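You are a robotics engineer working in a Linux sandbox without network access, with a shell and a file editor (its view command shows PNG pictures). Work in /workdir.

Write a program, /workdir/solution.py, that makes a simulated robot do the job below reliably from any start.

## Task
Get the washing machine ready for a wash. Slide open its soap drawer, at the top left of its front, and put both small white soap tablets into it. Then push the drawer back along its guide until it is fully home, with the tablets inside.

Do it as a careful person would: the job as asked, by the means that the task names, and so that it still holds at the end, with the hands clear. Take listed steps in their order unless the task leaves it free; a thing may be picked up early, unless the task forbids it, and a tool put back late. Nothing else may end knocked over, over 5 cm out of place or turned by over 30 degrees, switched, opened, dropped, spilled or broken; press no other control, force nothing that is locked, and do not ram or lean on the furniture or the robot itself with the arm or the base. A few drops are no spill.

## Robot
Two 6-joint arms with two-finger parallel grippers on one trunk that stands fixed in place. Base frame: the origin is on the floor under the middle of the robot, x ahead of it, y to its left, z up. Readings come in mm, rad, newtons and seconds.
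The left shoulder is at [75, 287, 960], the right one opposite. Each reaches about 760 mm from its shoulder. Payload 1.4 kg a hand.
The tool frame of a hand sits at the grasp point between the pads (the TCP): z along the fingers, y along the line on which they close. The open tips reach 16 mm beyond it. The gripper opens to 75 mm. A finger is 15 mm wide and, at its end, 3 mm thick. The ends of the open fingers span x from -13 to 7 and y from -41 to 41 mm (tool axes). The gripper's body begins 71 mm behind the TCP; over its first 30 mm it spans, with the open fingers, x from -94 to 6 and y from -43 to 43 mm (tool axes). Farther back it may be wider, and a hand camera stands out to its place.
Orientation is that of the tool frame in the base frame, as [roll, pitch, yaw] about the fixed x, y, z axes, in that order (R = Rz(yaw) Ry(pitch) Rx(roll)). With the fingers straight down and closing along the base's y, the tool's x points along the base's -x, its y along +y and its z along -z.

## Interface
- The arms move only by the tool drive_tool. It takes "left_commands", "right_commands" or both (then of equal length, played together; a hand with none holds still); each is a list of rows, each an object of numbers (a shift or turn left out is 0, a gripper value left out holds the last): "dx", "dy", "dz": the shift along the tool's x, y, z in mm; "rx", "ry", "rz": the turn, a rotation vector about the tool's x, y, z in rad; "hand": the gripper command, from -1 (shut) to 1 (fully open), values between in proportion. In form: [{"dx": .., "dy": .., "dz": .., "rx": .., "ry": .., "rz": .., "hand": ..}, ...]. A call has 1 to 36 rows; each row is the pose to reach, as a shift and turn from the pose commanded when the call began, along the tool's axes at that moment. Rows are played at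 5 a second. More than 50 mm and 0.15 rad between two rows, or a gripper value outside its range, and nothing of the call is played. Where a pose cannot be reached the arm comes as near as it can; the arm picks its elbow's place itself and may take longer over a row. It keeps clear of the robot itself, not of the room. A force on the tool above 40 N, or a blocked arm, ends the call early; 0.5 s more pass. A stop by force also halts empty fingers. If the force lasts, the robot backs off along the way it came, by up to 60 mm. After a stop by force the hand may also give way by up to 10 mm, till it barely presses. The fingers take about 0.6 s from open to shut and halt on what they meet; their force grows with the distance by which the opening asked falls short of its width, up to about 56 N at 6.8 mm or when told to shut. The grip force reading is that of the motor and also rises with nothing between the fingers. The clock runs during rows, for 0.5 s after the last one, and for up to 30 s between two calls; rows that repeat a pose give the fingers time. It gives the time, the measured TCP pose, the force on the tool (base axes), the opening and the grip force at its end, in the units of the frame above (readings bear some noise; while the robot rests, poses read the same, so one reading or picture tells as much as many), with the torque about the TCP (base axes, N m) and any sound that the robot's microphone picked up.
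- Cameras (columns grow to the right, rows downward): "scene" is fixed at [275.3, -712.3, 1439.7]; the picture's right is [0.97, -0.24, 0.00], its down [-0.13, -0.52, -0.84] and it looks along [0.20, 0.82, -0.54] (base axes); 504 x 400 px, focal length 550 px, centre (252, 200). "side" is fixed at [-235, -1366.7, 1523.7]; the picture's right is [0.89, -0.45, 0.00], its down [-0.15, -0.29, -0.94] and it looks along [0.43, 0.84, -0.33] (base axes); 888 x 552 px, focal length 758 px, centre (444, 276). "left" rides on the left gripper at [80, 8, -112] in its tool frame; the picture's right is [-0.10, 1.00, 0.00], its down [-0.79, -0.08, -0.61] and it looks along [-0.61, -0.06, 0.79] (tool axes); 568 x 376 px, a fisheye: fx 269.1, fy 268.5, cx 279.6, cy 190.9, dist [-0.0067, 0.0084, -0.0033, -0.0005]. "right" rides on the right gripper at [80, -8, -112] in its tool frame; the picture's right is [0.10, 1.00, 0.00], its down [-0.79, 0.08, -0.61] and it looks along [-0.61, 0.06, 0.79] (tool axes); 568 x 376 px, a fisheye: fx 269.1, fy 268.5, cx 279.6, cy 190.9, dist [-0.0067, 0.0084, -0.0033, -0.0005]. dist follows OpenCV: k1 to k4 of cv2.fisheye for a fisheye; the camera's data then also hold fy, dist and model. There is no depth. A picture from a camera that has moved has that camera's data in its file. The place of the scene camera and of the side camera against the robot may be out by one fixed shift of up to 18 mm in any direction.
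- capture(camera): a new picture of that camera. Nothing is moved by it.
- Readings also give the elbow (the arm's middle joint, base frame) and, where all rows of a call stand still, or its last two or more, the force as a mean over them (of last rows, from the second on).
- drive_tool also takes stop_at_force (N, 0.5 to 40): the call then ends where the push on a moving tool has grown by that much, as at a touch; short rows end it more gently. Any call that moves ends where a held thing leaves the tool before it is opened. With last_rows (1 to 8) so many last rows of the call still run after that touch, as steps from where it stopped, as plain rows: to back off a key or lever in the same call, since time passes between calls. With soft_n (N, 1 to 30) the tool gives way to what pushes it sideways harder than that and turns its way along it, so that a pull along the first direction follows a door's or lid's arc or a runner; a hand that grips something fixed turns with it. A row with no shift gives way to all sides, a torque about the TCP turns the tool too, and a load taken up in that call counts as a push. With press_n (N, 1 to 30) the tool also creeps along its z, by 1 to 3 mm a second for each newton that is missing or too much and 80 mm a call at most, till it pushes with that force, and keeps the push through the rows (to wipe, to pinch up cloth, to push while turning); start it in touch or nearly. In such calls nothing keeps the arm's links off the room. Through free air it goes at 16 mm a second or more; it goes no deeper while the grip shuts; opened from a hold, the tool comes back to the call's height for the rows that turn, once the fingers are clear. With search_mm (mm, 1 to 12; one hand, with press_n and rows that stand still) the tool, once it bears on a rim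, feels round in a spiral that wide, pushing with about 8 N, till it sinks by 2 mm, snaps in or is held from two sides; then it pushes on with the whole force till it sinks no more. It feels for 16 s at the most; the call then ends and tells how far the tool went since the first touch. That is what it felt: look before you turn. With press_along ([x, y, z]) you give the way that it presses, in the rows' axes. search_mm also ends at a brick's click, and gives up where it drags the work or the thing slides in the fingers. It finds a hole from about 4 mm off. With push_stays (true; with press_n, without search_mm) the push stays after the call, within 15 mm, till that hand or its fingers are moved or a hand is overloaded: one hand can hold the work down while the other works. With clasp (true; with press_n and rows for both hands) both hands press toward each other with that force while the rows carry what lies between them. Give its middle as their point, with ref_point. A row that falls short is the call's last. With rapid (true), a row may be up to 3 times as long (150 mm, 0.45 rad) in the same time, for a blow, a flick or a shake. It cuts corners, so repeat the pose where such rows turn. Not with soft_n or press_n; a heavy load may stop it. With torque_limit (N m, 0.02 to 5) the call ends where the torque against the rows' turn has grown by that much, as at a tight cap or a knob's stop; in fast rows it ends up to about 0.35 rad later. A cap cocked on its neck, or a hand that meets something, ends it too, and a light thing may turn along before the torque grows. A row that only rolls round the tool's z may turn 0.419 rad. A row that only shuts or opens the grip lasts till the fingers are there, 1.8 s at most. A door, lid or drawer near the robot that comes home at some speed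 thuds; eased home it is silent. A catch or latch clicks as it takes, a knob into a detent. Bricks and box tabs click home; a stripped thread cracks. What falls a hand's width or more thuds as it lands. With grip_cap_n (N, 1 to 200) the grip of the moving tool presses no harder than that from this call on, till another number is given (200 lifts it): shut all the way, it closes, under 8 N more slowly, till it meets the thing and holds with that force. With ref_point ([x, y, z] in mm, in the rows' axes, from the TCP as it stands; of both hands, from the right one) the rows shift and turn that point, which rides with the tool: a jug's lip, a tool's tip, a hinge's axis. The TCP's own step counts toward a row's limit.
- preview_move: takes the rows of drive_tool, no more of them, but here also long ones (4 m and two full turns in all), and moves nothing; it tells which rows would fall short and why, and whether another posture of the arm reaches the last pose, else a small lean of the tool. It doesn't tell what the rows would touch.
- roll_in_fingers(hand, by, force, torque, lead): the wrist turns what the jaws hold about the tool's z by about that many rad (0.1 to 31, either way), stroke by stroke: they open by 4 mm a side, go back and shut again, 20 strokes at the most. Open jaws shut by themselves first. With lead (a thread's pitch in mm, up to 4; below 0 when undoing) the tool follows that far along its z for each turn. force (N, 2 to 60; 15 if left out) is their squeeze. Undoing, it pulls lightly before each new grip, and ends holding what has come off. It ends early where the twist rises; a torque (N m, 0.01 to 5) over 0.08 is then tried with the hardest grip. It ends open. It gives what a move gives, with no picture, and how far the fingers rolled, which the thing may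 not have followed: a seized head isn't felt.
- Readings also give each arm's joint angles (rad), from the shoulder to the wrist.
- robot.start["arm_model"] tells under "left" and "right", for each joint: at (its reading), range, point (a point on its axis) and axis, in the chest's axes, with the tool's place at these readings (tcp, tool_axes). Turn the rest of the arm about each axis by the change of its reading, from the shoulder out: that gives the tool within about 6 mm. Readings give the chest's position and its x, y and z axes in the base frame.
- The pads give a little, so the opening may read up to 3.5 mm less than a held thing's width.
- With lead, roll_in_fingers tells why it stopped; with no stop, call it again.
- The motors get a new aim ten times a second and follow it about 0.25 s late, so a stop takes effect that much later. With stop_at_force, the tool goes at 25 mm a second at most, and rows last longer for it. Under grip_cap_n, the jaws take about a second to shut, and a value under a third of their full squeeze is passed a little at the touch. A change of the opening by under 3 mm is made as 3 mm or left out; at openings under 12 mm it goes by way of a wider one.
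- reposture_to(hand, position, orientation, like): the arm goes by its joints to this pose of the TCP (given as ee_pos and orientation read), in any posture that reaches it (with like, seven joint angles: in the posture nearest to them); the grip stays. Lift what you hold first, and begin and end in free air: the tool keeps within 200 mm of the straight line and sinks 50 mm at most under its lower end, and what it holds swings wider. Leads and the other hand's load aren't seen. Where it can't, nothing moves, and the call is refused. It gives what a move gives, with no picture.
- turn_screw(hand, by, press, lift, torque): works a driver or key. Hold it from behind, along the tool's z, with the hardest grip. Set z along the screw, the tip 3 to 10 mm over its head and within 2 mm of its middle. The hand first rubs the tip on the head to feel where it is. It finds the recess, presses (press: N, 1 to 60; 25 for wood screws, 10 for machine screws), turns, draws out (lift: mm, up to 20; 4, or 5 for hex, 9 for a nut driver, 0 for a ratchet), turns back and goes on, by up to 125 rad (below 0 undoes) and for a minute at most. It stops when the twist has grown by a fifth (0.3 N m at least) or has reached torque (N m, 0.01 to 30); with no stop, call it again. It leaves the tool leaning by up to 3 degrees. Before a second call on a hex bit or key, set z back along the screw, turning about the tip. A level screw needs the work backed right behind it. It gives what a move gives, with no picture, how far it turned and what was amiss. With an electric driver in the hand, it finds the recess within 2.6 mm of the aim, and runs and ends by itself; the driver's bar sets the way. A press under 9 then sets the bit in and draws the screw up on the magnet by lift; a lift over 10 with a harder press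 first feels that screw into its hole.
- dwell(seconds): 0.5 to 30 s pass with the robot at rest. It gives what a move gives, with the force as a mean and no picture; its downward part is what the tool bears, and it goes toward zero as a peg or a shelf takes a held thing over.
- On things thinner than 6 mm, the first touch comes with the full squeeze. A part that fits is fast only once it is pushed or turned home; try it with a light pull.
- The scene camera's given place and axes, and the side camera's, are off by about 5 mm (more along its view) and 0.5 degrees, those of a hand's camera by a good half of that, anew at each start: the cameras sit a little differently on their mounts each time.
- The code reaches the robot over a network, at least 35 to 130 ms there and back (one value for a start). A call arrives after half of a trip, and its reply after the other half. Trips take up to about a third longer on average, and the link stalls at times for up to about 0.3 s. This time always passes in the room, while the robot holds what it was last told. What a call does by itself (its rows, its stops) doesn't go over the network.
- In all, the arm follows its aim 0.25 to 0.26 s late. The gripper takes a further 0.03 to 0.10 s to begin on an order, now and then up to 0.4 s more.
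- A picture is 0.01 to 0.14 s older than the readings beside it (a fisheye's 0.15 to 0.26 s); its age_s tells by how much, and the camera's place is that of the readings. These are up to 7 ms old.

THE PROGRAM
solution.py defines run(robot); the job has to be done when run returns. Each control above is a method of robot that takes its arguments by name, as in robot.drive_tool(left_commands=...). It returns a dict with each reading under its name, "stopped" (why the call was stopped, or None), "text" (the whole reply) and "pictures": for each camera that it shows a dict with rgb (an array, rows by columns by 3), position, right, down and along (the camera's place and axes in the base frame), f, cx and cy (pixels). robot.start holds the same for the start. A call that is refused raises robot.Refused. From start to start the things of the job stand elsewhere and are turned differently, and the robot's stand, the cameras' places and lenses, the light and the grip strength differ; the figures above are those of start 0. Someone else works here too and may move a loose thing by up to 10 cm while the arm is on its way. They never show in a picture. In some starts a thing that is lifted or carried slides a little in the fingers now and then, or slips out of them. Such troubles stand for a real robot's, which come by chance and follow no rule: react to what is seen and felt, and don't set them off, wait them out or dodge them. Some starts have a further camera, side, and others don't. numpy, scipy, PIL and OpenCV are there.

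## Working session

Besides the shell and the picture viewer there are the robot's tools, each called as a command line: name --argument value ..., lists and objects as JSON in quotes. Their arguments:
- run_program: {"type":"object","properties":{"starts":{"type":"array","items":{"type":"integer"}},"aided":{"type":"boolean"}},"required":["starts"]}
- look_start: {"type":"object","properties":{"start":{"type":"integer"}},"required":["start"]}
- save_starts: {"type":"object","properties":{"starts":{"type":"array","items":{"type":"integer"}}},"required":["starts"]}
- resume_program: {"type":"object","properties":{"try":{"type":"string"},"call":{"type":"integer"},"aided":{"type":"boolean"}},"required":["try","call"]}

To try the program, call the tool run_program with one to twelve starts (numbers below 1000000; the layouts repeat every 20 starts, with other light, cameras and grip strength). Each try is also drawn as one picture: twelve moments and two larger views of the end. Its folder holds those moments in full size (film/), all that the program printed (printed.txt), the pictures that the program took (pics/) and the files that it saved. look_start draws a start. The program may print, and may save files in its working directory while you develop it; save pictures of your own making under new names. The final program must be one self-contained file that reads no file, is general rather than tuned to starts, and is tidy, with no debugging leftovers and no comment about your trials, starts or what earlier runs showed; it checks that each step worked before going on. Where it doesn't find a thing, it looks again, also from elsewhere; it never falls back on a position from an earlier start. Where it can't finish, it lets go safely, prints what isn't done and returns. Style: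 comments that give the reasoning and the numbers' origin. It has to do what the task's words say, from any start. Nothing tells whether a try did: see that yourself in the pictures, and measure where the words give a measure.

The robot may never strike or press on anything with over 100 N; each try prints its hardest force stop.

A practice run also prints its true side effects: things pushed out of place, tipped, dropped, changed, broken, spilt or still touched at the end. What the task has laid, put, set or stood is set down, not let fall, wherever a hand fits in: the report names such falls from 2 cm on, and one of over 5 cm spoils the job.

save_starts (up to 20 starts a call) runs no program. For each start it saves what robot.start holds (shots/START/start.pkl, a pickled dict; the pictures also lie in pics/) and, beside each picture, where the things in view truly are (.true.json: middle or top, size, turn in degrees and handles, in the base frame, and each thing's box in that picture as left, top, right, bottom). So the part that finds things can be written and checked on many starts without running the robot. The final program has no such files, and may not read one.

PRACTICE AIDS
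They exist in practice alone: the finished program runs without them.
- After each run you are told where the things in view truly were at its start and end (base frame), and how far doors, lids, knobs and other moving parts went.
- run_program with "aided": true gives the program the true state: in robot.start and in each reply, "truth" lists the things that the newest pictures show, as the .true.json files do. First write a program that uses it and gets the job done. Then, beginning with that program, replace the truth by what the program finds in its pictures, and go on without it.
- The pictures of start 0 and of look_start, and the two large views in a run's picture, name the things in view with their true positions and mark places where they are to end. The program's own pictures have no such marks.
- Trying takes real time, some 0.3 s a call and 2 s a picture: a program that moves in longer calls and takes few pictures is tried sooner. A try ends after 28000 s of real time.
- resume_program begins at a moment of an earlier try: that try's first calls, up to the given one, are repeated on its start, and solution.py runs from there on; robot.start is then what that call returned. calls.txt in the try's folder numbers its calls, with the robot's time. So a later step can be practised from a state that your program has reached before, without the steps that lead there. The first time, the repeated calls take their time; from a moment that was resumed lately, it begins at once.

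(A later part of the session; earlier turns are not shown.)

```bash
cd /workdir/dev && cat p2.py p3.py
```

```text
# --------------------------------------------------------------- the tablets
# A tablet is (u, d, z of its underside, yaw). White on white, it differs from the
# machine by a few percent only, too little for edges. So the shading of a whole
# patch of the picture is compared with that of a chamfered block.

def tablet_pose(tablets):
    return pose(tablets[..., :3] + [0, 0, TABLET[2] / 2], yawed(tablets[..., 3]))


TABLET_CORNERS = TABLET / 2 * [(x, y, z) for z in (-1, 1) for x, y in ((-1, -1), (1, -1), (1, 1), (-1, 1))]
# The 26 facets of a tablet: facet . point <= limit holds inside it.
FACETS = np.array([facet for facet in np.ndindex(3, 3, 3) if facet != (1, 1, 1)]) - 1.0
FACET_LIMITS = np.abs(FACETS) @ (TABLET / 2 - CHAMFER) + CHAMFER


def tablet_pictures(tablet, eye, rays):
    """Three pictures that add up to a tablet's log brightness in any light: its looks
    in even light, and what light along either of its axes adds. Also where it is."""
    where = tablet_pose(tablet)
    eye, rays = placed(np.linalg.inv(where), [eye])[0], rays @ where[:3, :3]
    height = FACET_LIMITS - FACETS @ eye
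    nearness, front = rays @ FACETS.T / height, height < 0
    hit = nearness[..., front].min(-1) > nearness[..., ~front].max(-1)
    normals = FACETS[front] / np.linalg.norm(FACETS[front], axis=1, keepdims=True)
    x, y, z = np.moveaxis(normals[nearness[..., front].argmin(-1)], -1, 0) * hit
    ground = (eye - rays * (eye[2] + TABLET[2] / 2) / np.minimum(rays[..., 2:], -1))[..., :2]
    distance = np.linalg.norm(np.maximum(np.abs(ground) - TABLET[:2] / 2 + CHAMFER, 0), axis=-1)
    # Measured on tablets: the top is 7 % brighter than the machine, the sides are 11 %
    # darker, and so is a soft shadow that fades within some 4 mm.
    even = np.where(hit, 0.22 * z - 0.15 + 0.04 * (z > 0) * np.hypot(x, y), -0.16 * np.exp(-distance / 4))
    return np.float32(np.stack([even, x, y], -1)), hit


def blurred(image, width):
    return cv2.GaussianBlur(image, (0, 0), width, borderType=cv2.BORDER_REPLICATE)


def ends_agree(found, expected, near):
    """How well two patches correlate along the direction in which the first changes
    least. A straight edge can pass for a tablet's side, but it has no ends."""
    found, expected = (np.array(np.gradient(blurred(patch, 1)))[:, near] for patch in (found, expected))
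    least = np.linalg.eigh(found @ found.T)[1][:, 0]
    a, b = least @ found, least @ expected
    return max(a @ b, 0) / (np.linalg.norm(a) * np.linalg.norm(b) + 1e-9)


def match_tablet(view, place, yaws, reach, spacing):
    """The best tablet within reach of a place (mm, across the line of sight), and its
    likeness: the share of the detail that it explains, times the agreement of its ends."""
    eye, middle = view.camera[:3, 3], place + [0, 0, TABLET[2] / 2]
    ahead = (middle - eye) / np.linalg.norm(middle - eye)
    sideways = np.cross(ahead, [0, 0, 1])
    axes = np.array([sideways, np.cross(ahead, sideways)]) / np.linalg.norm(sideways)
    half, more = round(28 / spacing), round(reach / spacing)
    rows, columns = np.mgrid[-half - more:half + more + 1, -half - more:half + more + 1]
    rays = middle - eye + spacing * np.dstack([columns, rows]) @ axes

    def at_height(z):
        return eye + rays * (z - eye[2]) / np.minimum(rays[..., 2:], -1)

    pixels = view.project(view.camera, eye + rays)
    seen = np.float32(view.free[view.index(pixels)] & in_sight(eye, at_height(place[2] + TABLET[2]), view.opening))
    shade = cv2.remap(view.grey, np.float32(pixels), None, cv2.INTER_LINEAR)
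    # Only detail between about 1 and 4 mm counts: finer is grain, broader is other things' shadow.
    fine, broad = 0.8 / spacing, 4 / spacing
    detail = seen * (blurred(shade, fine) - blurred(shade * seen, broad) / (blurred(seen, broad) + 1e-3))
    # Stronger edges than a tablet's own are toned down.
    detail = 0.06 * np.arcsinh(detail / 0.06)
    cuts = np.lib.stride_tricks.sliding_window_view(detail, (2 * half + 1,) * 2).reshape(-1, 2 * half + 1, 2 * half + 1)
    places = at_height(middle[2])[half:-half, half:-half, :2].reshape(-1, 2)
    lens = 0.9 * np.linalg.norm(middle - eye) / view.picture["f"] / spacing
    matches = []
    for yaw in yaws:
        pictures, hit = tablet_pictures(np.r_[place, yaw], eye, rays[more:-more, more:-more])
        pictures = blurred(pictures, np.hypot(fine, lens)) - blurred(pictures, np.hypot(broad, lens))
        near = cv2.distanceTransform(np.uint8(~hit), cv2.DIST_L2, 3) * spacing < 5
        terms, found = pictures[near], cuts[:, near]
        weights = found @ terms @ np.linalg.inv(terms.T @ terms + 0.01 * np.eye(3, dtype=np.float32))
        # No light makes a tablet much fainter than that.
        weights[:, 0] = np.maximum(weights[:, 0], 0.7)
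        grain = 0.006 ** 2
        shares = 1 - (np.square(found - weights @ terms.T).mean(1) + grain) / (np.square(found).mean(1) + grain)
        best = shares.argmax()
        likeness = shares[best] * ends_agree(cuts[best], pictures @ weights[best], near)
        matches.append((likeness, np.r_[places[best], place[2], yaw]))
    return max(matches, key=lambda match: match[0])


# A tablet in full view has a likeness of 0.4 to 0.7, the hem of a cloth up to 0.25.
LIKENESS = 0.3


def find_tablets(view, level, area, least=LIKENESS):
    """The tablets that lie at a level within an area (least and most u, then d), likest first."""
    u, d = np.meshgrid(*(np.linspace(a, b, 2 * int((b - a) / 36) + 3)[1::2] for a, b in (area[:2], area[2:])))
    places = np.c_[u.ravel(), d.ravel(), np.full(u.size, level)]
    places = places[view.free[view.index(view.project(view.camera, places))]]
    rough = [match_tablet(view, place, np.arange(0, np.pi, 20 * DEG), 18, 1.5) for place in places]
    fine = [match_tablet(view, tablet[:3], np.arange(0, np.pi, 7.5 * DEG), 6, 1.0)
            for likeness, tablet in rough if likeness > least / 2]
    found = []
    for likeness, tablet in sorted(fine, key=lambda match: -match[0]):
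        if (likeness > least and area[0] < tablet[0] < area[1] and area[2] < tablet[1] < area[3]
                and all(np.linalg.norm(tablet[:2] - other[:2]) > 20 for other in found)):
            found.append(tablet)
    return found


# ------------------------------------------------------------------ the arms
# Link lengths and joint ranges are those of robot.start["arm_model"].

SHOULDERS = {"left": np.array([60, 300, 960.0]), "right": np.array([60, -300, 960.0])}
UPPER_ARM, FOREARM, ELBOW_OFFSET = 264.0, np.hypot(245, 60), np.arctan2(60, 245)
STRETCH = 513.0                 # shoulder to wrist, 3 mm short of a straight arm
TIP = 16.0                      # the fingertips, beyond the TCP


def arm_slack(side, reading):
    """What is left of the arm's stretch (mm) and of its tightest joint range
    (hundredths of a rad) at a pose. Below zero the pose is out of reach."""
    x, z = reading[..., :3, 0], reading[..., :3, 2]
    wrist = reading[..., :3, 3] - 44 * x - 166.3 * z - SHOULDERS[side]
    outward = wrist * [1, 1, 0] / np.linalg.norm(wrist[..., :2], axis=-1, keepdims=True)
    across = np.cross([0, 0, 1], outward)
    pitch = np.arctan2(-z[..., 2], (z * outward).sum(-1))
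    yaw = np.arcsin(np.clip((z * across).sum(-1), -1, 1))
    unrolled = -outward * np.sin(pitch)[..., None] - np.multiply.outer(np.cos(pitch), [0, 0, 1])
    roll = np.arccos(np.clip((x * unrolled).sum(-1), -1, 1))
    out = (wrist * outward).sum(-1) - 20 - 74 * np.cos(pitch)
    up = wrist[..., 2] + 74 * np.sin(pitch)
    span = np.hypot(out, up)
    bend = np.arccos(np.clip((span ** 2 - UPPER_ARM ** 2 - FOREARM ** 2) / (2 * UPPER_ARM * FOREARM), -1, 1))
    shoulder = np.arctan2(out, up) - np.arctan2(FOREARM * np.sin(bend), UPPER_ARM + FOREARM * np.cos(bend))
    elbow = bend + ELBOW_OFFSET
    ranges = [3.05 - elbow, 1.52 - np.abs(pitch + np.pi / 2 - shoulder - elbow), 1.53 - np.abs(yaw), 2.06 - roll]
    return STRETCH - span, 100 * np.min(ranges, 0)


def hand_shape(gap):
    """Points on the edges of a gripper (tool axes): fingers, body and camera."""
    finger = [[(7, 3, 16), (7, 7, -11), (7, 23, -52), (7, 23, -66), (-96, 14, -64), (-96, 14, -51),
               (-75, 12, -47), (-55, 9, -37), (-30, 5, -9), (-8, 3, 16)],
              [(7, 0, -50), (7, 0, 16), (-8, 0, 16), (-30, 0, -9), (-55, 0, -37), (-96, 0, -51)]]
    lines = [side for line in finger for side in both_fingers(line, gap)]
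    lines += [[(6, 43, z), (6, -43, z), (-94, -43, z), (-94, 43, z), (6, 43, z)] for z in (-66, -88)]
    lines += [[(-14, y, -120), (71, y, -120), (87, y, -104), (103, y, -120), (87, y, -136), (71, y, -120)]
              for y in (-22, 22)]
    return np.vstack([along_line(line, 9)[0] for line in lines] + lines)


def tool_at(stance):
    """The tool's pose for a stance: the place (u, d, z) of the middle between the
    fingertips, and the heading, tilt and roll of aimed()."""
    stance = np.asarray(stance, float)
    axes = aimed(stance[..., 3], stance[..., 4], stance[..., 5])
    return pose(stance[..., :3] - TIP * axes[..., 2], axes)


class Hand:
    """One arm with its gripper and camera."""

    def __init__(self, robot, side):
        self.robot, self.side, self.reply = robot, side, robot.start
        # Rows count from the commanded pose, which no reading tells; so it is kept here.
        self.command = self.looked_from = self.reading()
        self.belief, self.stopped = None, False
        picture = robot.start["pictures"][side]
        axes = Rotation.from_matrix(np.transpose([picture[name] for name in ("right", "down", "along")]))
        self.nominal = np.linalg.inv(self.reading()) @ pose(picture["position"], axes.as_matrix())
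        self.mount, self.mount_match = find_mount(View(picture), self.nominal, self.gap())

    def reading(self):
        angles = self.reply[self.side + "_orientation"]
        return pose(self.reply[self.side + "_ee_pos"], Rotation.from_euler("xyz", angles).as_matrix())

    def gap(self):
        return self.reply[self.side + "_finger_gap"]

    def force(self):
        return np.array(self.reply[self.side + "_ft_force"])

    def tool(self):
        return Belief.true_tool(self.belief.state, self.reading())

    def slack(self, tools):
        return np.minimum(*arm_slack(self.side, self.belief.reading_for(tools)))

    def play(self, poses, gap=None, pace=25.0, rest=1, **options):
        """Go through poses (as read) at pace mm a row. False if the call was stopped."""
        track, last = [], self.command
        for goal in poses:
            # A pose beyond reach would be cut short unnoticed, and the command lost track of.
            stretch = min(arm_slack(self.side, goal)[0], 0)
            inward = (SHOULDERS[self.side] - goal[:3, 3]) * [1, 1, 0]
            goal = shifted(goal, -1.1 * stretch * inward / np.linalg.norm(inward))
            step = step_between(last, goal)
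            count = int(max(np.linalg.norm(step[:3]) / pace, np.linalg.norm(step[3:]) / (0.004 * pace))) + 1
            track += [last @ nudge(step * (k + 1) / count) for k in range(count)]
            last = goal
        track += [last] * rest
        for first in range(0, len(track), 36):
            part = track[first:first + 36]
            rows = [dict(zip(("dx", "dy", "dz", "rx", "ry", "rz"), step_between(self.command, goal).tolist()))
                    for goal in part]
            if gap is not None:
                rows[0]["hand"] = float(np.clip(gap / 37.5 - 1, -1, 1))
            self.reply = self.robot.drive_tool(**{self.side + "_commands": rows}, **options)
            self.command = part[-1]
            # Friction explains 15 mm of lag. Much more with no force means that the
            # robot has cut the move short, to keep clear of itself.
            lag = np.linalg.norm((self.command - self.reading())[:2, 3])
            self.stopped = bool(self.reply["stopped"]) or lag > 28 and np.linalg.norm(self.force()) < 12
            if self.stopped:
                self.command = self.reading()
                return False
        return True

    def grip(self, gap, **options):
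        """Set the fingers; they may start 0.5 s late and take a second."""
        self.play([], gap, rest=7, **options)

    def go(self, tools, **options):
        return self.play(self.belief.reading_for(np.reshape(tools, (-1, 4, 4))), **options)

    def steer(self, tool, tolerance, tries=8):
        """Bring the measured pose to a goal. Friction leaves the arm up to 15 mm
        from its command, so the command is moved by what is missing, but no more
        than 22 mm past the goal: that presses with about 20 N at the most.
        Returns what is still missing, in the machine's axes."""
        goal, self.stopped = self.belief.reading_for(tool), False
        for _ in range(tries):
            error = step_between(self.reading(), goal)
            if np.linalg.norm(error[:3]) < tolerance and np.linalg.norm(error[3:]) < tolerance * DEG:
                break
            lead = step_between(goal, self.command @ nudge(error))
            lead[:3] *= min(1, 22 / np.linalg.norm(lead[:3]))
            lead[3:] *= min(1, 4 * DEG / np.linalg.norm(lead[3:]))
            if not self.play([goal @ nudge(lead)], pace=6):
                break
        return tool[:3, 3] - self.tool()[:3, 3]

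    def glide(self, tools):
        """Follow close-set poses, making up for the arm's lag at each."""
        for tool in tools:
            self.steer(tool, 1.0, tries=1)
            if self.stopped:
                return False
        return True

    def touch_down(self, tool):
        """Sink onto the surface that a pose lies on. The arm is soft (a third of a
        newton per mm, downward), so a touch shows as a hand that stays behind."""
        halts = 0
        for _ in range(8):
            before = self.tool()[2, 3]
            self.steer(pose(np.r_[tool[:2, 3], before - 5], tool[:3, :3]), 0, tries=1)
            above = self.tool()[2, 3] - tool[2, 3]
            halts = halts + 1 if before - self.tool()[2, 3] < 1.5 else 0
            # One halt may be friction; it counts only where the pictures put the surface too.
            if halts >= (1 if above < 1 else 2) or above < -8 or self.stopped:
                return

    def photograph(self, load=()):
        view = View(self.robot.capture(camera=self.side)["pictures"][self.side])
        # The fingers show badly against a dark floor; then a later picture has to do.
        if self.mount_match < 0.7 and self.gap() > 40:
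            self.mount, self.mount_match = max((self.mount, self.mount_match),
                                               find_mount(view, self.nominal, self.gap()), key=lambda m: m[1])
        view.hide_hand(self.mount, self.gap(), load)
        return view

    def look(self, load=()):
        """Take a picture and bring the belief up to date. Returns the view, with the camera's
        pose in the machine's frame, the drawer's opening and how well the drawing matched."""
        view = self.photograph(load)
        self.belief.loosen(step_between(self.looked_from, self.reading()))
        self.looked_from = self.reading()
        view.match = self.belief.update(view, self.reading(), self.mount, self.side == "left")
        view.camera, view.opening = self.tool() @ self.mount, self.belief.state[10]
        return view


# ------------------------------------------------------------------ planning

class Ground:
    """A height map of all that the right hand has to stay above."""

    CORNER, CELLS = np.array([-300, -600]), (1000, 900)     # one cell a millimetre

    def __init__(self, opening, tablets, berth):
        front = TRAY_FRONT - opening
        blocks = [(TRAY_WALLS[0], TRAY_WALLS[1], front, FRONT, TRAY_FLOOR),
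                  (LEFT, TRAY_WALLS[0] + 2, front, FRONT, TRAY_RIM),
                  (TRAY_WALLS[1] - 2, TRAY_WALLS[3] + 3, front, FRONT, TRAY_RIM),
                  (LEFT, PANEL[1] + 2, HANDLE_FRONT - opening, front + 2, PANEL[3] + 4),
                  (DIAL[0] - 28, DIAL[0] + 28, 0, FRONT, DIAL[2] + 28),
                  (LEFT - 3, RIGHT + 5, FRONT, 400, TOP),
                  (-150, 170, -600, -30 - opening, 880),      # the left hand, on the handle
                  (-300, LEFT - 25, -600, 400, 1500)]         # a wall may stand beside the machine
        self.heights = np.zeros(self.CELLS, np.float32)
        for u0, u1, d0, d1, height in blocks:
            self.cover([(u0, d0), (u1, d0), (u1, d1), (u0, d1)], height)
        for tablet in tablets:
            self.cover(placed(tablet_pose(tablet), TABLET_CORNERS)[:4, :2], tablet[2] + TABLET[2])
        self.heights = cv2.dilate(self.heights, cv2.getStructuringElement(cv2.MORPH_ELLIPSE, (2 * berth + 1,) * 2))

    def cover(self, outline, height):
        block = cv2.fillConvexPoly(np.zeros_like(self.heights), np.int32(np.round(outline - self.CORNER)), float(height))
        np.maximum(self.heights, block, out=self.heights)

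    def rise(self, tools, points):
        """How far each tool has to rise for its points to be clear (below 0: may sink).
        A turned hand errs most far from its tips, so there more room is kept."""
        world = placed(tools, points)
        cells = np.clip(np.round(world[..., :2] - self.CORNER), 0, np.array(self.CELLS[::-1]) - 1).astype(int)
        room = np.clip(0.06 * (np.linalg.norm(points - [0, 0, TIP], axis=1) - 30), 0, 6)
        return (self.heights[cells[..., 1], cells[..., 0]] + room - world[..., 2]).max(-1)


def route(hand, stances, ground, points, spacing, room=0.0):
    """Poses along straight lines between stances, each tilted further till the arm
    reaches it and raised till it clears the ground by room."""
    stances, weights = np.array(stances, float), np.array([1, 1, 1, 120, 120, 120])
    track = [stances[:1]] if len(stances) == 1 else []
    for a, b in zip(stances[:-1], stances[1:]):
        track.append(np.linspace(a, b, int(np.linalg.norm((b - a) * weights) / spacing) + 2)[1:])
    track = np.vstack(track)
    for _ in range(50):
        tools = tool_at(track)
        short, low = (hand.slack(tools) < 2) & (track[:, 4] < 75 * DEG), ground.rise(tools, points) + room > 0.5
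        if not (short | low).any():
            break
        track[:, 4] += short * 0.5 * DEG
        track[:, 2] += low * 1.5
    return tool_at(track)


def best_stance(cost, low, high):
    """The cheapest numbers within bounds, and their cost."""
    def score(numbers):
        return -cost(np.clip(numbers, low, high))

    start = np.random.default_rng(0).uniform(low, high, (4000, len(low)))
    best = np.clip(evolve(score, start, 14, keep=40)[:1], low, high)
    return best[0], cost(best)[0]


HANDLE_OPENING = 50.0       # the handle is 24 mm high: 13 mm to spare on either side


def plan_handle(hand):
    """A stance that pinches the shut drawer's handle from above and below.

    Flat fingers get the deepest hold on its lip, but at the end of the pull the
    wrist's range calls for some slant; turning the hand a little eases that."""
    shape = hand_shape(HANDLE_OPENING)

    def stances(numbers):
        u, heading, tilt = numbers.T
        stance = np.c_[u, 0 * u, 0 * u + np.mean(HANDLE[2:]) - 1, heading, tilt, 0 * u + 90 * DEG]
        stance[:, 1] = FRONT - 2.5 - placed(tool_at(stance), shape)[..., 1].max(1)
        return stance

    def cost(numbers):
        stance = stances(numbers)
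        tools = tool_at(stance)
        slack = np.min([hand.slack(shifted(tools, [0, -out, 0])) for out in (0, TRAVEL / 2, TRAVEL)], 0)
        overhang = LEFT - 10 - placed(tools, shape)[..., 0].min(1)
        return (((78 - stance[:, 4] / DEG) / 4) ** 2 + ((90 - stance[:, 3] / DEG) / 10) ** 2 + 0.02 * np.abs(stance[:, 0] - 15)
                + 5 * np.maximum(5 - slack, 0) + 5 * np.maximum(overhang, 0))

    # Turned to the left of square, the wrist would come up against the robot's trunk.
    numbers, _ = best_stance(cost, [-20, 60 * DEG, 55 * DEG], [35, 92 * DEG, 80 * DEG])
    return stances(numbers[None])[0]


def plan_grasp(hand, tablet, others, opening, like=None):
    """The cost, the stance and the opening of the fingers for taking a tablet; if
    an earlier stance is given, turned much like that one.

    Far out the arm reaches only with slanted fingers, so the fingers' squareness to
    the tablet, their being level, and room for the camera have to be traded off."""
    ground = Ground(opening, others, 3)
    plans = []
    for width, yaw in ((TABLET[1], tablet[3] + np.pi / 2), (TABLET[0], tablet[3])):
        across, along = yawed(yaw)[:, 0], yawed(yaw)[:, 1]
        for spare in (24, 14):
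            shape = hand_shape(width + spare)
            tips = np.vstack(both_fingers([(7, 0, TIP), (-8, 0, TIP)], width))

            def stances(numbers):
                axes = aimed(*numbers.T[:3])
                # The pads bear about 7 mm up from their tips; those end 1 mm above the top.
                place = tablet[:3] + np.outer(numbers[:, 3], along) + 7 * axes[..., 2]
                place[:, 2] = tablet[2] + 1 - ((tips - [0, 0, TIP]) @ axes[:, 2].T).min(0)
                return np.c_[place, numbers[:, :3]]

            def cost(numbers):
                tools = tool_at(stances(numbers))
                closing = tools[:, :3, 1]
                askew = np.arctan2(np.abs(closing @ along), np.abs(closing @ across)) / DEG
                slope = np.abs(closing[:, 2])
                # The lower of two open fingers may rest on the top: the arm gives way.
                blocked = ground.rise(tools, shape) - slope * spare / 2
                change = 0 if like is None else np.square((numbers[:, :3] - like[3:]) / (8 * DEG)).sum(1)
                return (change + (askew / 9) ** 2 + (slope / 0.13) ** 2 + ((numbers[:, 1] / DEG - 30) / 20) ** 2
                        + (numbers[:, 3] / 4) ** 2 + (numbers[:, 2] / (60 * DEG)) ** 2
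                        + 3 * np.maximum(4 - hand.slack(tools), 0) + 3 * np.maximum(blocked, 0))

            numbers, value = best_stance(cost, [80 * DEG, 10 * DEG, -60 * DEG, -9], [210 * DEG, 70 * DEG, 60 * DEG, 9])
            # Across its width a tablet is held best, and wide fingers forgive more.
            plans.append((value + (width > TABLET[1]) + 3 * (spare < 24), stances(numbers[None])[0], width + spare))
    return min(plans, key=lambda plan: plan[0])


def plan_release(hand, load, held, ground, opening):
    """The stance that brings a held tablet lowest in the wide compartment. load are
    the points of hand and tablet, held is the tablet's pose in the tool."""
    front = TRAY_FRONT - opening

    def stances(numbers):
        stance = np.c_[numbers[:, :2], np.full(len(numbers), TRAY_FLOOR), numbers[:, 2:]]
        stance[:, 2] += ground.rise(tool_at(stance), load) + 2
        return stance

    def cost(numbers):
        tools = tool_at(stances(numbers))
        tablet = tools @ held
        off_middle = np.abs(tablet[:, 0, 3] - np.mean(TRAY_WALLS[:2]))
        # Level and toward the drawer's front, where it leaves room for the next one.
        return (tablet[:, 2, 3] - TRAY_FLOOR + 30 * (1 - tablet[:, 2, 2]) + 0.1 * off_middle
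                + 0.03 * (tablet[:, 1, 3] - front) + 3 * np.abs(numbers[:, 4])
                + 5 * np.maximum(3 - hand.slack(tools), 0))

    numbers, _ = best_stance(cost, [TRAY_WALLS[0] + 15, front + 25, 130 * DEG, 10 * DEG, -35 * DEG],
                             [TRAY_WALLS[1] - 15, FRONT - 35, 205 * DEG, 60 * DEG, 35 * DEG])
    return stances(numbers[None])[0]
```

```bash
cd /workdir/dev && cat p4.py harness.py
```

```text
# ------------------------------------------------------------------- the job

def stance_of(u, d, z, heading, tilt, roll=0):
    return np.array([u, d, z, heading * DEG, tilt * DEG, roll * DEG])


OPEN = 75.0
GRIP_FORCE = 18.0       # ample for a tablet of some 15 g, and too little to crack it

# Where the left hand looks for the machine (base frame: x, y, z, heading, tilt):
# near its own start, and a hand's width above the machine's top.
SEARCH_POSES = [(370, 70, 960, -40, 45), (350, 40, 970, -62, 42), (330, 110, 980, -30, 50), (400, 20, 970, -48, 35)]
# Where the right hand looks at the front of the top, and into the wide compartment.
TOP_VIEWS = [stance_of(110, -30, 960, 130, 35), stance_of(60, -10, 950, 150, 42), stance_of(200, 20, 960, 120, 30)]
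TRAY_VIEWS = [stance_of(-45, -47, 905, 132, 53, 90), stance_of(-50, -70, 905, 198, 54, -80)]
TOP_AREA = (LEFT + 10, 300, FRONT + 8, 230)


class Job:
    def __init__(self, robot):
        self.left, self.right = Hand(robot, "left"), Hand(robot, "right")
        self.handle = None          # the left hand's stance on the shut drawer's handle
        self.pinch = None           # where it took hold (as read), and the opening then
        self.taken_from = None      # the stance at which the right hand took what it holds
        self.inside = []            # the tablets last seen in the drawer
        self.misses = []            # places where a tablet was sought in vain
        self.to_do = ["open the drawer", "put both tablets in", "push the drawer home"]

    # The drawer.

    def locate_machine(self):
        hand = self.left
        for x, y, z, heading, tilt in SEARCH_POSES:
            hand.play([pose((x, y, z), aimed(heading * DEG, tilt * DEG))], OPEN)
            hand.belief = find_machine(hand.photograph(), hand.reading(), hand.mount)
            if hand.belief:
                hand.looked_from = hand.reading()
                return
        raise Trouble("the washing machine was not found")

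    def before_handle(self, distance):
        """The pinching pose for the drawer as it stands, drawn back along the fingers."""
        tool = shifted(tool_at(self.handle), [0, -self.left.belief.state[10], 0])
        return shifted(tool, -distance * tool[:3, 2])

    def look_at_handle(self):
        for distance in (70, 95, 50):
            self.left.go(self.before_handle(distance), gap=HANDLE_OPENING)
            if self.left.look().match > MATCH:
                return
        raise Trouble("the drawer's handle could not be made out")

    def take_handle(self):
        hand = self.left
        for _ in range(3):
            self.look_at_handle()
            self.handle = plan_handle(hand)
            hand.steer(self.before_handle(32), 3, tries=3)
            hand.look()
            hand.glide([self.before_handle(distance) for distance in (20, 10)])
            hand.steer(self.before_handle(0), 2, tries=5)
            hand.grip(0)
            if self.holds_handle():
                self.pinch = hand.reading()[:3, 3], hand.belief.state[10]
                return
            hand.grip(HANDLE_OPENING)
        raise Trouble("the fingers got no hold of the handle")

    def holds_handle(self):
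        # 24 mm high, and wider to slanted fingers.
        return 18 < self.left.gap() < 36

    def outward(self):
        return -Belief.machine(self.left.belief.state)[:3, 1]

    def opening(self):
        place, opening = self.pinch
        return opening + (self.left.reading()[:3, 3] - place) @ self.outward()

    def slide(self, distance, pace):
        """Move the held handle along its guide; returns how far it followed."""
        hand, before = self.left, self.opening()
        hand.play([shifted(hand.command, distance * self.outward())], pace=pace)
        return abs(self.opening() - before)

    def push(self):
        return self.left.force() @ self.outward()

    def strain(self):
        """How far the command leads the hand along the guide."""
        return (self.left.command[:3, 3] - self.left.reading()[:3, 3]) @ self.outward()

    def release_handle(self):
        hand = self.left
        if self.pinch is not None:
            hand.belief.set_opening(max(self.opening(), 0), 4)
            self.pinch = None
            hand.play([shifted(hand.command, -self.strain() * self.outward())], pace=8)
            hand.grip(HANDLE_OPENING)
            hand.play([shifted(hand.command, -40 * hand.command[:3, 2])], pace=8)

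    def open_drawer(self):
        hand = self.left
        self.handle = plan_handle(hand)
        hand.go(shifted(self.before_handle(150), [0, 0, 60]), gap=HANDLE_OPENING)
        hand.look()
        for _ in range(3):
            self.take_handle()
            for _ in range(10):
                missing = TRAVEL - self.opening()
                # A drawer takes 25 N at the most; one that holds out beyond that is at its stop.
                if missing < 2 or -self.push() > 30 or not self.holds_handle():
                    break
                if self.slide(missing, 12) < 1 and (missing < 10 or hand.stopped):
                    break
            # Three quarters of the way leave the other hand room enough.
            if self.holds_handle() and self.opening() > 0.75 * TRAVEL:
                self.slide(-0.7 * self.strain(), 8)
                return
            self.release_handle()
        raise Trouble("the drawer did not come out")

    def shut_drawer(self):
        hand = self.left
        for _ in range(3):
            if self.pinch is None:
                self.take_handle()
            self.slide(7 - self.opening() - self.strain(), 10)
            # The rest by millimetres, so that it comes home silently: stretched out, the arm
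            # pushes up to 10 N harder for each. A catch may need 25 N, and clicks as it takes.
            clicked = False
            for _ in range(45):
                stands = self.slide(-1 if self.push() > 8 else -2, 1) < 0.6
                clicked |= "click" in hand.reply["text"]
                if stands and self.push() > (18 if clicked else 29) or hand.stopped:
                    break
            self.release_handle()
            self.look_at_handle()
            if hand.belief.state[10] < 2:
                hand.go(shifted(self.before_handle(150), [0, 0, 40]))
                return
        raise Trouble("the drawer is still %.0f mm out" % hand.belief.state[10])

    # The tablets.

    def ground(self, tablets=(), berth=12):
        return Ground(self.right.belief.state[10], tablets, berth)

    def look_from(self, stance):
        hand = self.right
        hand.go(route(hand, [stance], self.ground(), hand_shape(OPEN), 30, room=25), gap=OPEN)
        return hand.look()

    def misses_at(self, tablet):
        return sum(np.linalg.norm(tablet[:2] - place) < 15 for place in self.misses)

    def survey(self, wanted):
        """The tablets on the top, from as many viewpoints as it takes to see those wanted.
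        If none is plain, faint ones are worth a closer look."""
        tablets, views = [], []

        def gather(view, least):
            tablets.extend([new for new in find_tablets(view, TOP, TOP_AREA, least) if self.misses_at(new) < 3
                            and all(np.linalg.norm(new[:2] - old[:2]) > 20 for old in tablets)])

        for stance in TOP_VIEWS:
            view = self.look_from(stance)
            if view.match > MATCH:
                views.append(view)
                gather(view, LIKENESS)
            if len(tablets) >= max(wanted, 1):
                break
        if wanted > 0 and not tablets:
            for view in views:
                gather(view, 0.7 * LIKENESS)
        return tablets

    def pick(self, tablet, others):
        """Take a tablet and lift it a little. Returns where the hand then stands and the
        tablet's pose in the tool; None if it was not there or the fingers did not get it."""
        hand, opening = self.right, self.right.belief.state[10]
        _, stance, gap = plan_grasp(hand, tablet, others, opening)

        def hover(back, up):
            toward = np.array([np.cos(stance[3]), np.sin(stance[3]), 0, 0, 0, 0])
            return stance - back * toward + [0, 0, up, 0, 0, 0]

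        # Two looks on the way in: the arm's error shifts, and the tablet may have been moved.
        for back, up in ((70, 85), (22, 42)):
            ground = self.ground(others + [tablet], 5)
            hand.go(route(hand, [hover(back, up)], ground, hand_shape(gap), 30, room=10), gap=gap)
            seen = find_tablets(hand.look(), TOP, np.repeat(tablet[:2], 2) + [-25, 25, -25, 25], 0.85 * LIKENESS)
            if not seen:
                return None
            tablet, before = seen[0], stance
            _, stance, gap = plan_grasp(hand, tablet, others, opening, before if up < 50 else None)
        ground, shape = self.ground(others, 2), hand_shape(gap)
        if abs(gap - hand.gap()) > 3:
            hand.grip(gap)
        if hand.glide(route(hand, [hover(22, 42), hover(4, 22), hover(0, 12)], ground, shape, 16)):
            hand.touch_down(tool_at(stance))
            hand.grip(0, grip_cap_n=GRIP_FORCE)
        held = np.linalg.inv(hand.tool()) @ tablet_pose(tablet)
        held[1, 3] = 0      # the fingers centre it
        if self.holds_tablet():
            self.taken_from = stance
        else:
            hand.grip(gap)
        hand.go(route(hand, [hover(0, 15), hover(12, 32)], ground, shape, 20), pace=8)
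        return (hover(12, 32), held) if self.holds_tablet() else None

    def holds_tablet(self):
        # From its thickness, less the pads' give, to its diagonal.
        hand = self.right
        return 10 < hand.gap() < 44 and hand.reply["right_grip_force"] > 5 and "left the tool" not in hand.reply["text"]

    def deliver(self, lifted, held, others):
        """Set the held tablet down in the wide compartment. False if it slipped on the way."""
        hand = self.right
        corners = placed(held, TABLET_CORNERS)
        load = np.vstack([hand_shape(hand.gap() + 12), corners])
        release = plan_release(hand, load, held, self.ground(self.inside, 5), hand.belief.state[10])
        # Low over the top, and off it only at the compartment's mouth: never over the floor.
        mouth = np.r_[release[0] + 10, FRONT + 25, lifted[2], (lifted[3:] + release[3:]) / 2]
        above = np.r_[release[:2], TOP + 15, release[3:]]
        for way in ([lifted, mouth], [mouth, above]):
            if not hand.go(route(hand, way, self.ground(others), load, 25, room=14), pace=20):
                self.raise_hand(10)
            if not self.holds_tablet():
                return False
        hand.look(corners)
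        ground = self.ground(self.inside, 5)
        release = plan_release(hand, load, held, ground, hand.belief.state[10])
        above = np.r_[release[:2], TRAY_RIM + 30, release[3:]]
        path = route(hand, [above, release], ground, load, 14)
        if hand.glide(path):
            hand.steer(path[-1], 3.5, tries=2)
        kept = self.holds_tablet()
        if kept:
            hand.grip(hand.gap() + 12)
        hand.glide([tool for tool in path[::-1] if tool[2, 3] > hand.tool()[2, 3] + 5])
        hand.go(route(hand, [above + [10, 0, 45, 0, 0, 0]], ground, load, 30, room=20), pace=15)
        return kept

    def raise_hand(self, distance):
        if "left the tool" not in self.right.reply["text"]:
            self.right.play([shifted(self.right.command, [0, 0, distance])], pace=10)

    def look_inside(self, expected):
        """Find the tablets in the wide compartment, from its other end too if one is missing."""
        self.inside = []
        for stance in TRAY_VIEWS:
            view = self.look_from(stance)
            area = (TRAY_WALLS[0] + 4, TRAY_WALLS[1] - 4, TRAY_FRONT - view.opening, FRONT + 20)
            self.inside = max(self.inside, find_tablets(view, TRAY_FLOOR, area, 0.7 * LIKENESS)[:2], key=len)
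            if len(self.inside) >= expected:
                return

    def load_tablets(self):
        hand, state = self.right, self.left.belief.state
        # The other arm has errors of its own: of the left one's belief only the machine's place carries over.
        hand.belief = Belief(np.r_[state[:4], np.zeros(6), self.opening()],
                             np.r_[8, 8, 4, 2 * DEG, Belief.FRESH[4:10], 5])
        set_down = fell_in = 0
        for _ in range(14):
            tablets = self.survey(2 - max(set_down, len(self.inside)))
            if not tablets:
                break
            # The one that is easiest to get at goes first; that makes room for the other.
            choices = [(tablet, [other for other in tablets if other is not tablet]) for tablet in tablets]
            tablet, others = min(choices, key=lambda choice: plan_grasp(hand, *choice, hand.belief.state[10])[0]
                                 + 20 * self.misses_at(choice[0]))
            grasp = self.pick(tablet, others)
            if grasp is None:
                self.misses.append(tablet[:2])
            elif self.deliver(*grasp, others):
                set_down += 1
                self.look_inside(set_down)
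            elif hand.tool()[1, 3] < FRONT + 30:
                fell_in += 1
                self.look_inside(set_down + fell_in)
            self.taken_from = None
            if set_down == 2:
                break
        # One tablet may hide the other, so what the fingers felt counts as well.
        count = max(len(self.inside), set_down + fell_in * (not tablets))
        if count < 2:
            raise Trouble("only %d of the tablets got into the drawer" % count)

    def clear_right_hand(self):
        self.right.go(tool_at(stance_of(260, -130, 990, 130, 35)))

    def let_go(self):
        """Put back a tablet that is still held, and take the hands off everything."""
        if self.taken_from is not None and self.holds_tablet():
            hand, above = self.right, self.taken_from + [0, 0, 35, 0, 0, 0]
            hand.go([shifted(hand.tool(), [0, 0, max(TOP + 50 - hand.tool()[2, 3], 0)]), tool_at(above)], pace=15)
            hand.touch_down(tool_at(self.taken_from))
            hand.grip(hand.gap() + 15)
            hand.go(tool_at(above), pace=10)
        self.release_handle()

    def carry_out(self):
        self.locate_machine()
        self.open_drawer()
        self.to_do.pop(0)
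        self.load_tablets()
        self.to_do.pop(0)
        self.clear_right_hand()
        self.shut_drawer()
        self.to_do.pop(0)


def run(robot):
    job = Job(robot)
    try:
        job.carry_out()
        print("Done: both tablets are in the drawer, and it is home.")
    except (Trouble, robot.Refused) as trouble:
        job.let_go()
        print("Stopped, because %s. Not done: %s." % (trouble, ", ".join(job.to_do)))


# ======================= DEV HARNESS =======================
import pickle, copy, time, traceback, sys
np.set_printoptions(precision=1, suppress=True, linewidth=220)
LOG = []; TXT = []; TRUTH = {}; JOB = []
SC = np.array([1, 1, 1, 57.3, 1, 1, 1, 57.3, 57.3, 57.3, 1])
def note(*a): TXT.append(' '.join(str(x) for x in a))
def caller():
    f = sys._getframe(2); n = []
    while f and len(n) < 4:
        if f.f_code.co_name not in ('go', 'play', 'wrap', '_play', '_look', '_grip', '<module>', 'carry_out', 'run', '_run'): n.append(f.f_code.co_name)
        f = f.f_back
    return '<'.join(n[:2])
def take(r):
    for t in r.get('truth') or []:
        if t['name'].endswith('drawer') and 'M' not in TRUTH:
            H = np.array(t['handles'][0]) - np.array(t['axis']) * t['now']; TRUTH['M'] = np.linalg.inv(pose([H[0], H[1], 0], yawed(-135 * DEG)))
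    tabs = [np.r_[placed(TRUTH['M'], [t['centre']])[0] - [0, 0, 7], (t['yaw'] + 135) * DEG, t['tilt']] for t in r.get('truth') or [] if 'tablet' in t['name'] and 'M' in TRUTH]
    s = [t['now'] for t in r.get('truth') or [] if t['name'].endswith('drawer')]
    return tabs, s
class Proxy:
    def __init__(s, r): s.r = r; s.start = r.start; s.Refused = r.Refused; s.tabs, s.s = take(r.start); s.n = 0
    def drive_tool(s, **k): s.n += 1; return s.r.drive_tool(**k)
    def capture(s, **k): s.n += 1; r = s.r.capture(**k); s.tabs, s.s = take(r); s.keys = list(r); return r
_play0 = Hand.play
def _play(self, poses, gap=None, *a, **k):
    ok = _play0(self, poses, gap, *a, **k); r = self.reply
    t = self.tool() if self.belief else self.reading(); e = self.reading()[:3, 3] - self.command[:3, 3]
    note(self.robot.n, '%.0fs' % r['t'], self.side[0], caller(), 'tip', t[:3, 3] + 16 * t[:3, 2], 'lag', e, 'F', self.force(), 'gap', self.gap(), r[self.side + '_grip_force'], 'slk %.0f %.0f' % arm_slack(self.side, self.command), ('STOP ' + str(r['stopped'])) if r['stopped'] else '', [l for l in r['text'].splitlines() if 'sound' in l.lower() or 'hear' in l.lower()] or '')
    return ok
Hand.play = _play
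_photo0 = Hand.photograph
def _photo(self, load=()):
    v = _photo0(self, load); v.tabs = self.robot.tabs
    LOG.append(dict(side=self.side, tag=caller(), pic=v.picture, reading=self.reading(), gap=self.gap(), load=load, mount=self.mount, tabs=self.robot.tabs, s=self.robot.s, n=self.robot.n, finds=[],
                    prior=copy.deepcopy((self.belief.state, self.belief.covariance)) if self.belief else None, looked=self.looked_from, M=TRUTH.get('M')))
    return v
Hand.photograph = _photo
_look0 = Hand.look
def _look(self, load=()):
    before = self.tool(); v = _look0(self, load); d = step_between(before, self.tool())
    LOG[-1].update(state=self.belief.state.copy(), cov=self.belief.covariance.copy(), match=v.match, camera=v.camera, tag=caller())
    note(self.robot.n, 'LOOK', len(LOG) - 1, self.side[0], caller(), 'match %.2f' % v.match, 'jump', self.tool()[:3, 3] - before[:3, 3], d[3:] / DEG, 'state', self.belief.state * SC, 'true s', self.robot.s)
    return v
Hand.look = _look
_find0 = find_tablets
def find_tablets(view, level, area, *a, **k):
    true = [t[:4] for t in view.tabs if abs(t[2] - level) < 25 and area[0] - 10 < t[0] < area[1] + 10 and area[2] - 10 < t[1] < area[3] + 10]
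    got = true if USE_TRUTH else _find0(view, level, area, *a, **k)
    LOG[-1]['finds'].append((level, np.array(area), got))
    note('   tablets', [np.r_[t[:3], np.degrees(t[3]) % 180, 100 * match_tablet(view, t[:3], [t[3]], 2, 1.)[0]] for t in got], 'true', [np.r_[t[:3], np.degrees(t[3]) % 180, t[4]] for t in view.tabs])
    return got
for _n in ('plan_grasp', 'plan_release', 'plan_handle'):
    def _w(f, n):
        def wrap(*a, **k):
            r = f(*a, **k); st = r[1] if n == 'plan_grasp' else r
            note('   ', n, st * [1, 1, 1, 57.3, 57.3, 57.3], ('cost %.1f gap %.0f' % (r[0], r[2])) if n == 'plan_grasp' else ''); return r
        return wrap
    globals()[_n] = _w(globals()[_n], _n)
_grip0 = Hand.grip
def _grip(self, gap, **k):
    if EXTRA and self.side == 'right':
        b = copy.deepcopy(self.belief); lf = self.looked_from; self.look(); self.belief = b; self.looked_from = lf
    return _grip0(self, gap, **k)
Hand.grip = _grip
EXTRA = USE_TRUTH
_run = run
def run(robot):
    t0 = time.time(); p = Proxy(robot)
    try: _run(p)
    except Exception: note(traceback.format_exc()); print(traceback.format_exc()[-600:])
    open('trace.txt', 'w').write('\n'.join(TXT).replace('array', '')); pickle.dump(LOG, open('log.pkl', 'wb'))
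    print('calls', p.n, 'looks', len(LOG), 'real %.0fs' % (time.time() - t0), 'low matches', ['%d:%.2f' % (i, e['match']) for i, e in enumerate(LOG) if e.get('match', 1) < 0.45])
```

```bash
cd /workdir && ls runs | tail -8 && ls runs/010_start103 runs/010_start103/film && cat dev/tools.py && sed 's/  */ /g' runs/010_start103/trace.txt | grep -E "LOOK|tablets|plan_|grip" | sed 's/state.*true s/s/; s/lag.*gap/gap/' | cut -c1-220 | sed -n 14,50p
```

```text
009_start7
010_start100
010_start103
010_start105
010_start109
010_start110
010_start112
011_start103
runs/010_start103:
calls.txt
film
film.png
log.pkl
pics
printed.txt
solution.py
trace.txt

runs/010_start103/film:
00_0s.png
01_24s.png
02_37s.png
03_55s.png
04_72s.png
05_91s.png
06_101s.png
07_122s.png
08_147s.png
09_175s.png
10_194s.png
11_225s.png
import numpy as np, cv2, pickle, sys, time
np.set_printoptions(precision=1,suppress=True,linewidth=200)
def reading_of(S,l,h): return S.pose(l[h+'_ee_pos'],S.Rotation.from_euler('xyz',l[h+'_orientation']).as_matrix())
def nominal_of(S,pic,rd):
    C=np.array([pic['right'],pic['down'],pic['along']]).T
    return np.linalg.inv(rd)@S.pose(pic['position'],S.Rotation.from_matrix(C).as_matrix())
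def overlay(view,cam,pts,sup,sc=1.5,txt=''):
    v=view.picture['rgb'][:,:,::-1].copy(); v[~view.free]=v[~view.free]//2+np.uint8([40,0,0])
    v=cv2.resize(v,None,fx=sc,fy=sc,interpolation=cv2.INTER_CUBIC)
    for q,s in zip(view.project(cam,pts),sup): cv2.circle(v,tuple(((q+.5)*sc-.5).round().astype(int).tolist()),1,(0,255,0) if s>.4 else (0,0,255),-1)
    cv2.putText(v,txt,(5,18),0,.55,(0,255,255),2)
    return v
def sheet(ims,nc,name='/workdir/pics/v.png'):
    ims=list(ims)
    while len(ims)%nc: ims.append(ims[0]*0)
    cv2.imwrite(name,np.vstack([np.hstack(ims[r:r+nc]) for r in range(0,len(ims),nc)]))
import types,glob
def load_sol(parts=('p1','p2','p3')):
    S=types.ModuleType('S'); exec(''.join(open(f'/workdir/dev/{p}.py').read() for p in parts),S.__dict__); return S
def logs(n):
    n=str(n).split('_'); return pickle.load(open(glob.glob(f'/workdir/runs/{int(n[0]):03d}_start{n[1] if len(n)>1 else chr(42)}/log.pkl')[0],'rb'))
def view_of(S,e):
    v=S.View(e['pic']); v.hide_hand(e['mount'],e['gap'],e.get('load',())); v.camera=e.get('camera'); v.opening=e['state'][10] if 'state' in e else 0; return v
def show(S,e,sc=1.5,txt='',state=None):
    v=view_of(S,e); st=e['state'] if state is None else state; cam=S.Belief.true_tool(st,e['reading'])@e['mount']
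    dr=S.machine_drawing(st[10],e['side']=='left'); pts=dr.at(st[10]); dr.keep(S.in_sight(cam[:3,3],pts,st[10])&v.free[v.index(v.project(cam,pts))]); pts=dr.at(st[10])
    o,c=v.nearest_lines(v.project(cam,pts),v.normals(cam,pts,dr.directions),dr.kinds,2.5)
    sup=np.minimum(c/.12,1)/(1+(3*o/2.5)**2)
    for t in e['tabs']:
        q=S.placed(S.tablet_pose(t[:4]),S.TABLET_CORNERS); pts=np.vstack([pts,q]); sup=np.r_[sup,np.ones(8)]
    return overlay(v,cam,pts,sup,sc,txt)
 tablets [([ 47.4, 67.7, 850. , 30. , 47.9])] true [([ 0. , 77.8, 850. , 90. , 0. ]), ([ 46. , 68.6, 850. , 29. , 0. ])]
 plan_grasp [ 44.6 71.9 856.8 122.8 48.4 2.5] cost 1.9 gap 60
20 38s r pick<load_tablets tip [ 60.2 51. 902.2] gap 59.8 0.0 slk 11 83 
21 LOOK 6 r pick<load_tablets match 0.94 jump [-0. -0.6 0.9] [-0. -0. -0.] s [196.9]
 tablets [([ 46.3, 68.2, 850. , 30. , 38.3])] true [([ 0. , 77.8, 850. , 90. , 0. ]), ([ 46. , 68.6, 850. , 29. , 0. ])]
 plan_grasp [ 43.6 72.3 856.9 123.3 48.6 2.6] cost 2.0 gap 60
29 50s r grip<pick tip [ 42.6 73.4 859.6] gap 35.7 14.8 slk 4 86 
30 52s r pick<load_tablets tip [ 53. 63.8 877.5] gap 35.7 14.5 slk 6 83 
 plan_release [-47.1 -95.2 787.5 180.2 48.1 -0.1] 
31 55s r deliver<load_tablets tip [-33.9 50.2 894.9] gap 35.7 14.9 slk 3 121 
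32 59s r deliver<load_tablets tip [-45.3 -92.3 861.6] gap 35.7 14.9 slk 2 95 
33 LOOK 7 r deliver<load_tablets match 0.65 jump [ 0.8 5.6 -4.3] [ 2.2 1. -0.9] s [197.0]
 plan_release [-47.5 -88.8 784.2 174.8 47.1 -4.7] 
39 69s r grip<deliver tip [-49.3 -89.4 792.2] gap 47.6 0.1 slk 2 105 
43 75s r deliver<load_tablets tip [-36.2 -89.1 878.4] gap 47.6 0.0 slk 3 89 
45 LOOK 8 r look_from<look_inside match 0.63 jump [-4.6 5.1 12.8] [-3.7 1.3 0.8] s [197.1]
 tablets [([-37.5, -88.1, 741. , 90. , 67.9])] true [([ -0.7, 78.5, 850. , 89. , 0. ]), ([-39.6, -89.1, 741. , 90. , 0. ])]
47 LOOK 9 r look_from<survey match 0.85 jump [ 3.3 4.6 -2.3] [ 1.9 -3. -0.4] s [197.1]
 tablets [([ -0.9, 76.7, 850. , 90. , 51.3])] true [([ -0.7, 78.5, 850. , 89. , 0. ]), ([-39.6, -89.1, 741. , 90. , 0. ])]
 plan_grasp [ -4.2 78.8 859.9 158.2 56.6 -12.1] cost 7.7 gap 60
 plan_grasp [ -4.2 78.8 859.9 158.2 56.6 -12.1] cost 7.7 gap 60
48 91s r pick<load_tablets tip [ 61.9 50. 948.7] gap 59.5 0.1 slk 49 122 
49 LOOK 10 r pick<load_tablets match 0.79 jump [-3.5 2.2 6.1] [ 1. 0.7 -0.5] s [197.1]
 tablets [([ -1.8, 79.2, 850. , 90. , 51.9])] true [([ -0.7, 78.5, 850. , 89. , 0. ]), ([-39.6, -89.1, 741. , 90. , 0. ])]
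 plan_grasp [ -5.6 81.2 859.1 159.2 55.8 -9.3] cost 6.9 gap 60
50 93s r pick<load_tablets tip [ 15.4 70.9 907.1] gap 59.5 0.0 slk 18 116 
51 LOOK 11 r pick<load_tablets match 0.90 jump [-0.3 0.2 0.3] [ 0.1 0. -0.1] s [197.1]
 tablets [([ -1.3, 80.7, 850. , 90. , 31.3])] true [([ -0.7, 78.5, 850. , 89. , 0. ]), ([-39.6, -89.1, 741. , 90. , 0. ])]
 plan_grasp [ -5.4 82.8 859.1 158.5 55.7 -9.3] cost 7.1 gap 60
59 108s r grip<pick tip [ -5. 81.9 859.8] gap 0.0 0.1 slk 4 111 
60 110s r grip<pick tip [ 1.7 100.8 865. ] gap 59.5 0.0 slk 4 111 
61 112s r pick<load_tablets tip [ 8.5 80.3 882. ] gap 59.5 0.0 slk 10 113 
63 LOOK 12 r look_from<survey match 0.87 jump [ 2.2 -3.5 -4.1] [-0.9 -0.8 0.6] s [197.2]
 tablets [([-61.8, 129.7, 850. , 82.5, 57.7])] true [([-60.1, 129.4, 850. , 86. , 0. ]), ([-39.6, -89.1, 741. , 90. , 0. ])]
 plan_grasp [-59.2 130.5 868.8 162.2 70. -56.8] cost 101.6 gap 60
 plan_grasp [-59.2 130.5 868.8 162.2 70. -56.8] cost 101.6 gap 60
64 122s r pick<load_tablets tip [ 9.9 106.5 956.2] gap 59.5 0.1 slk 45 97 
```

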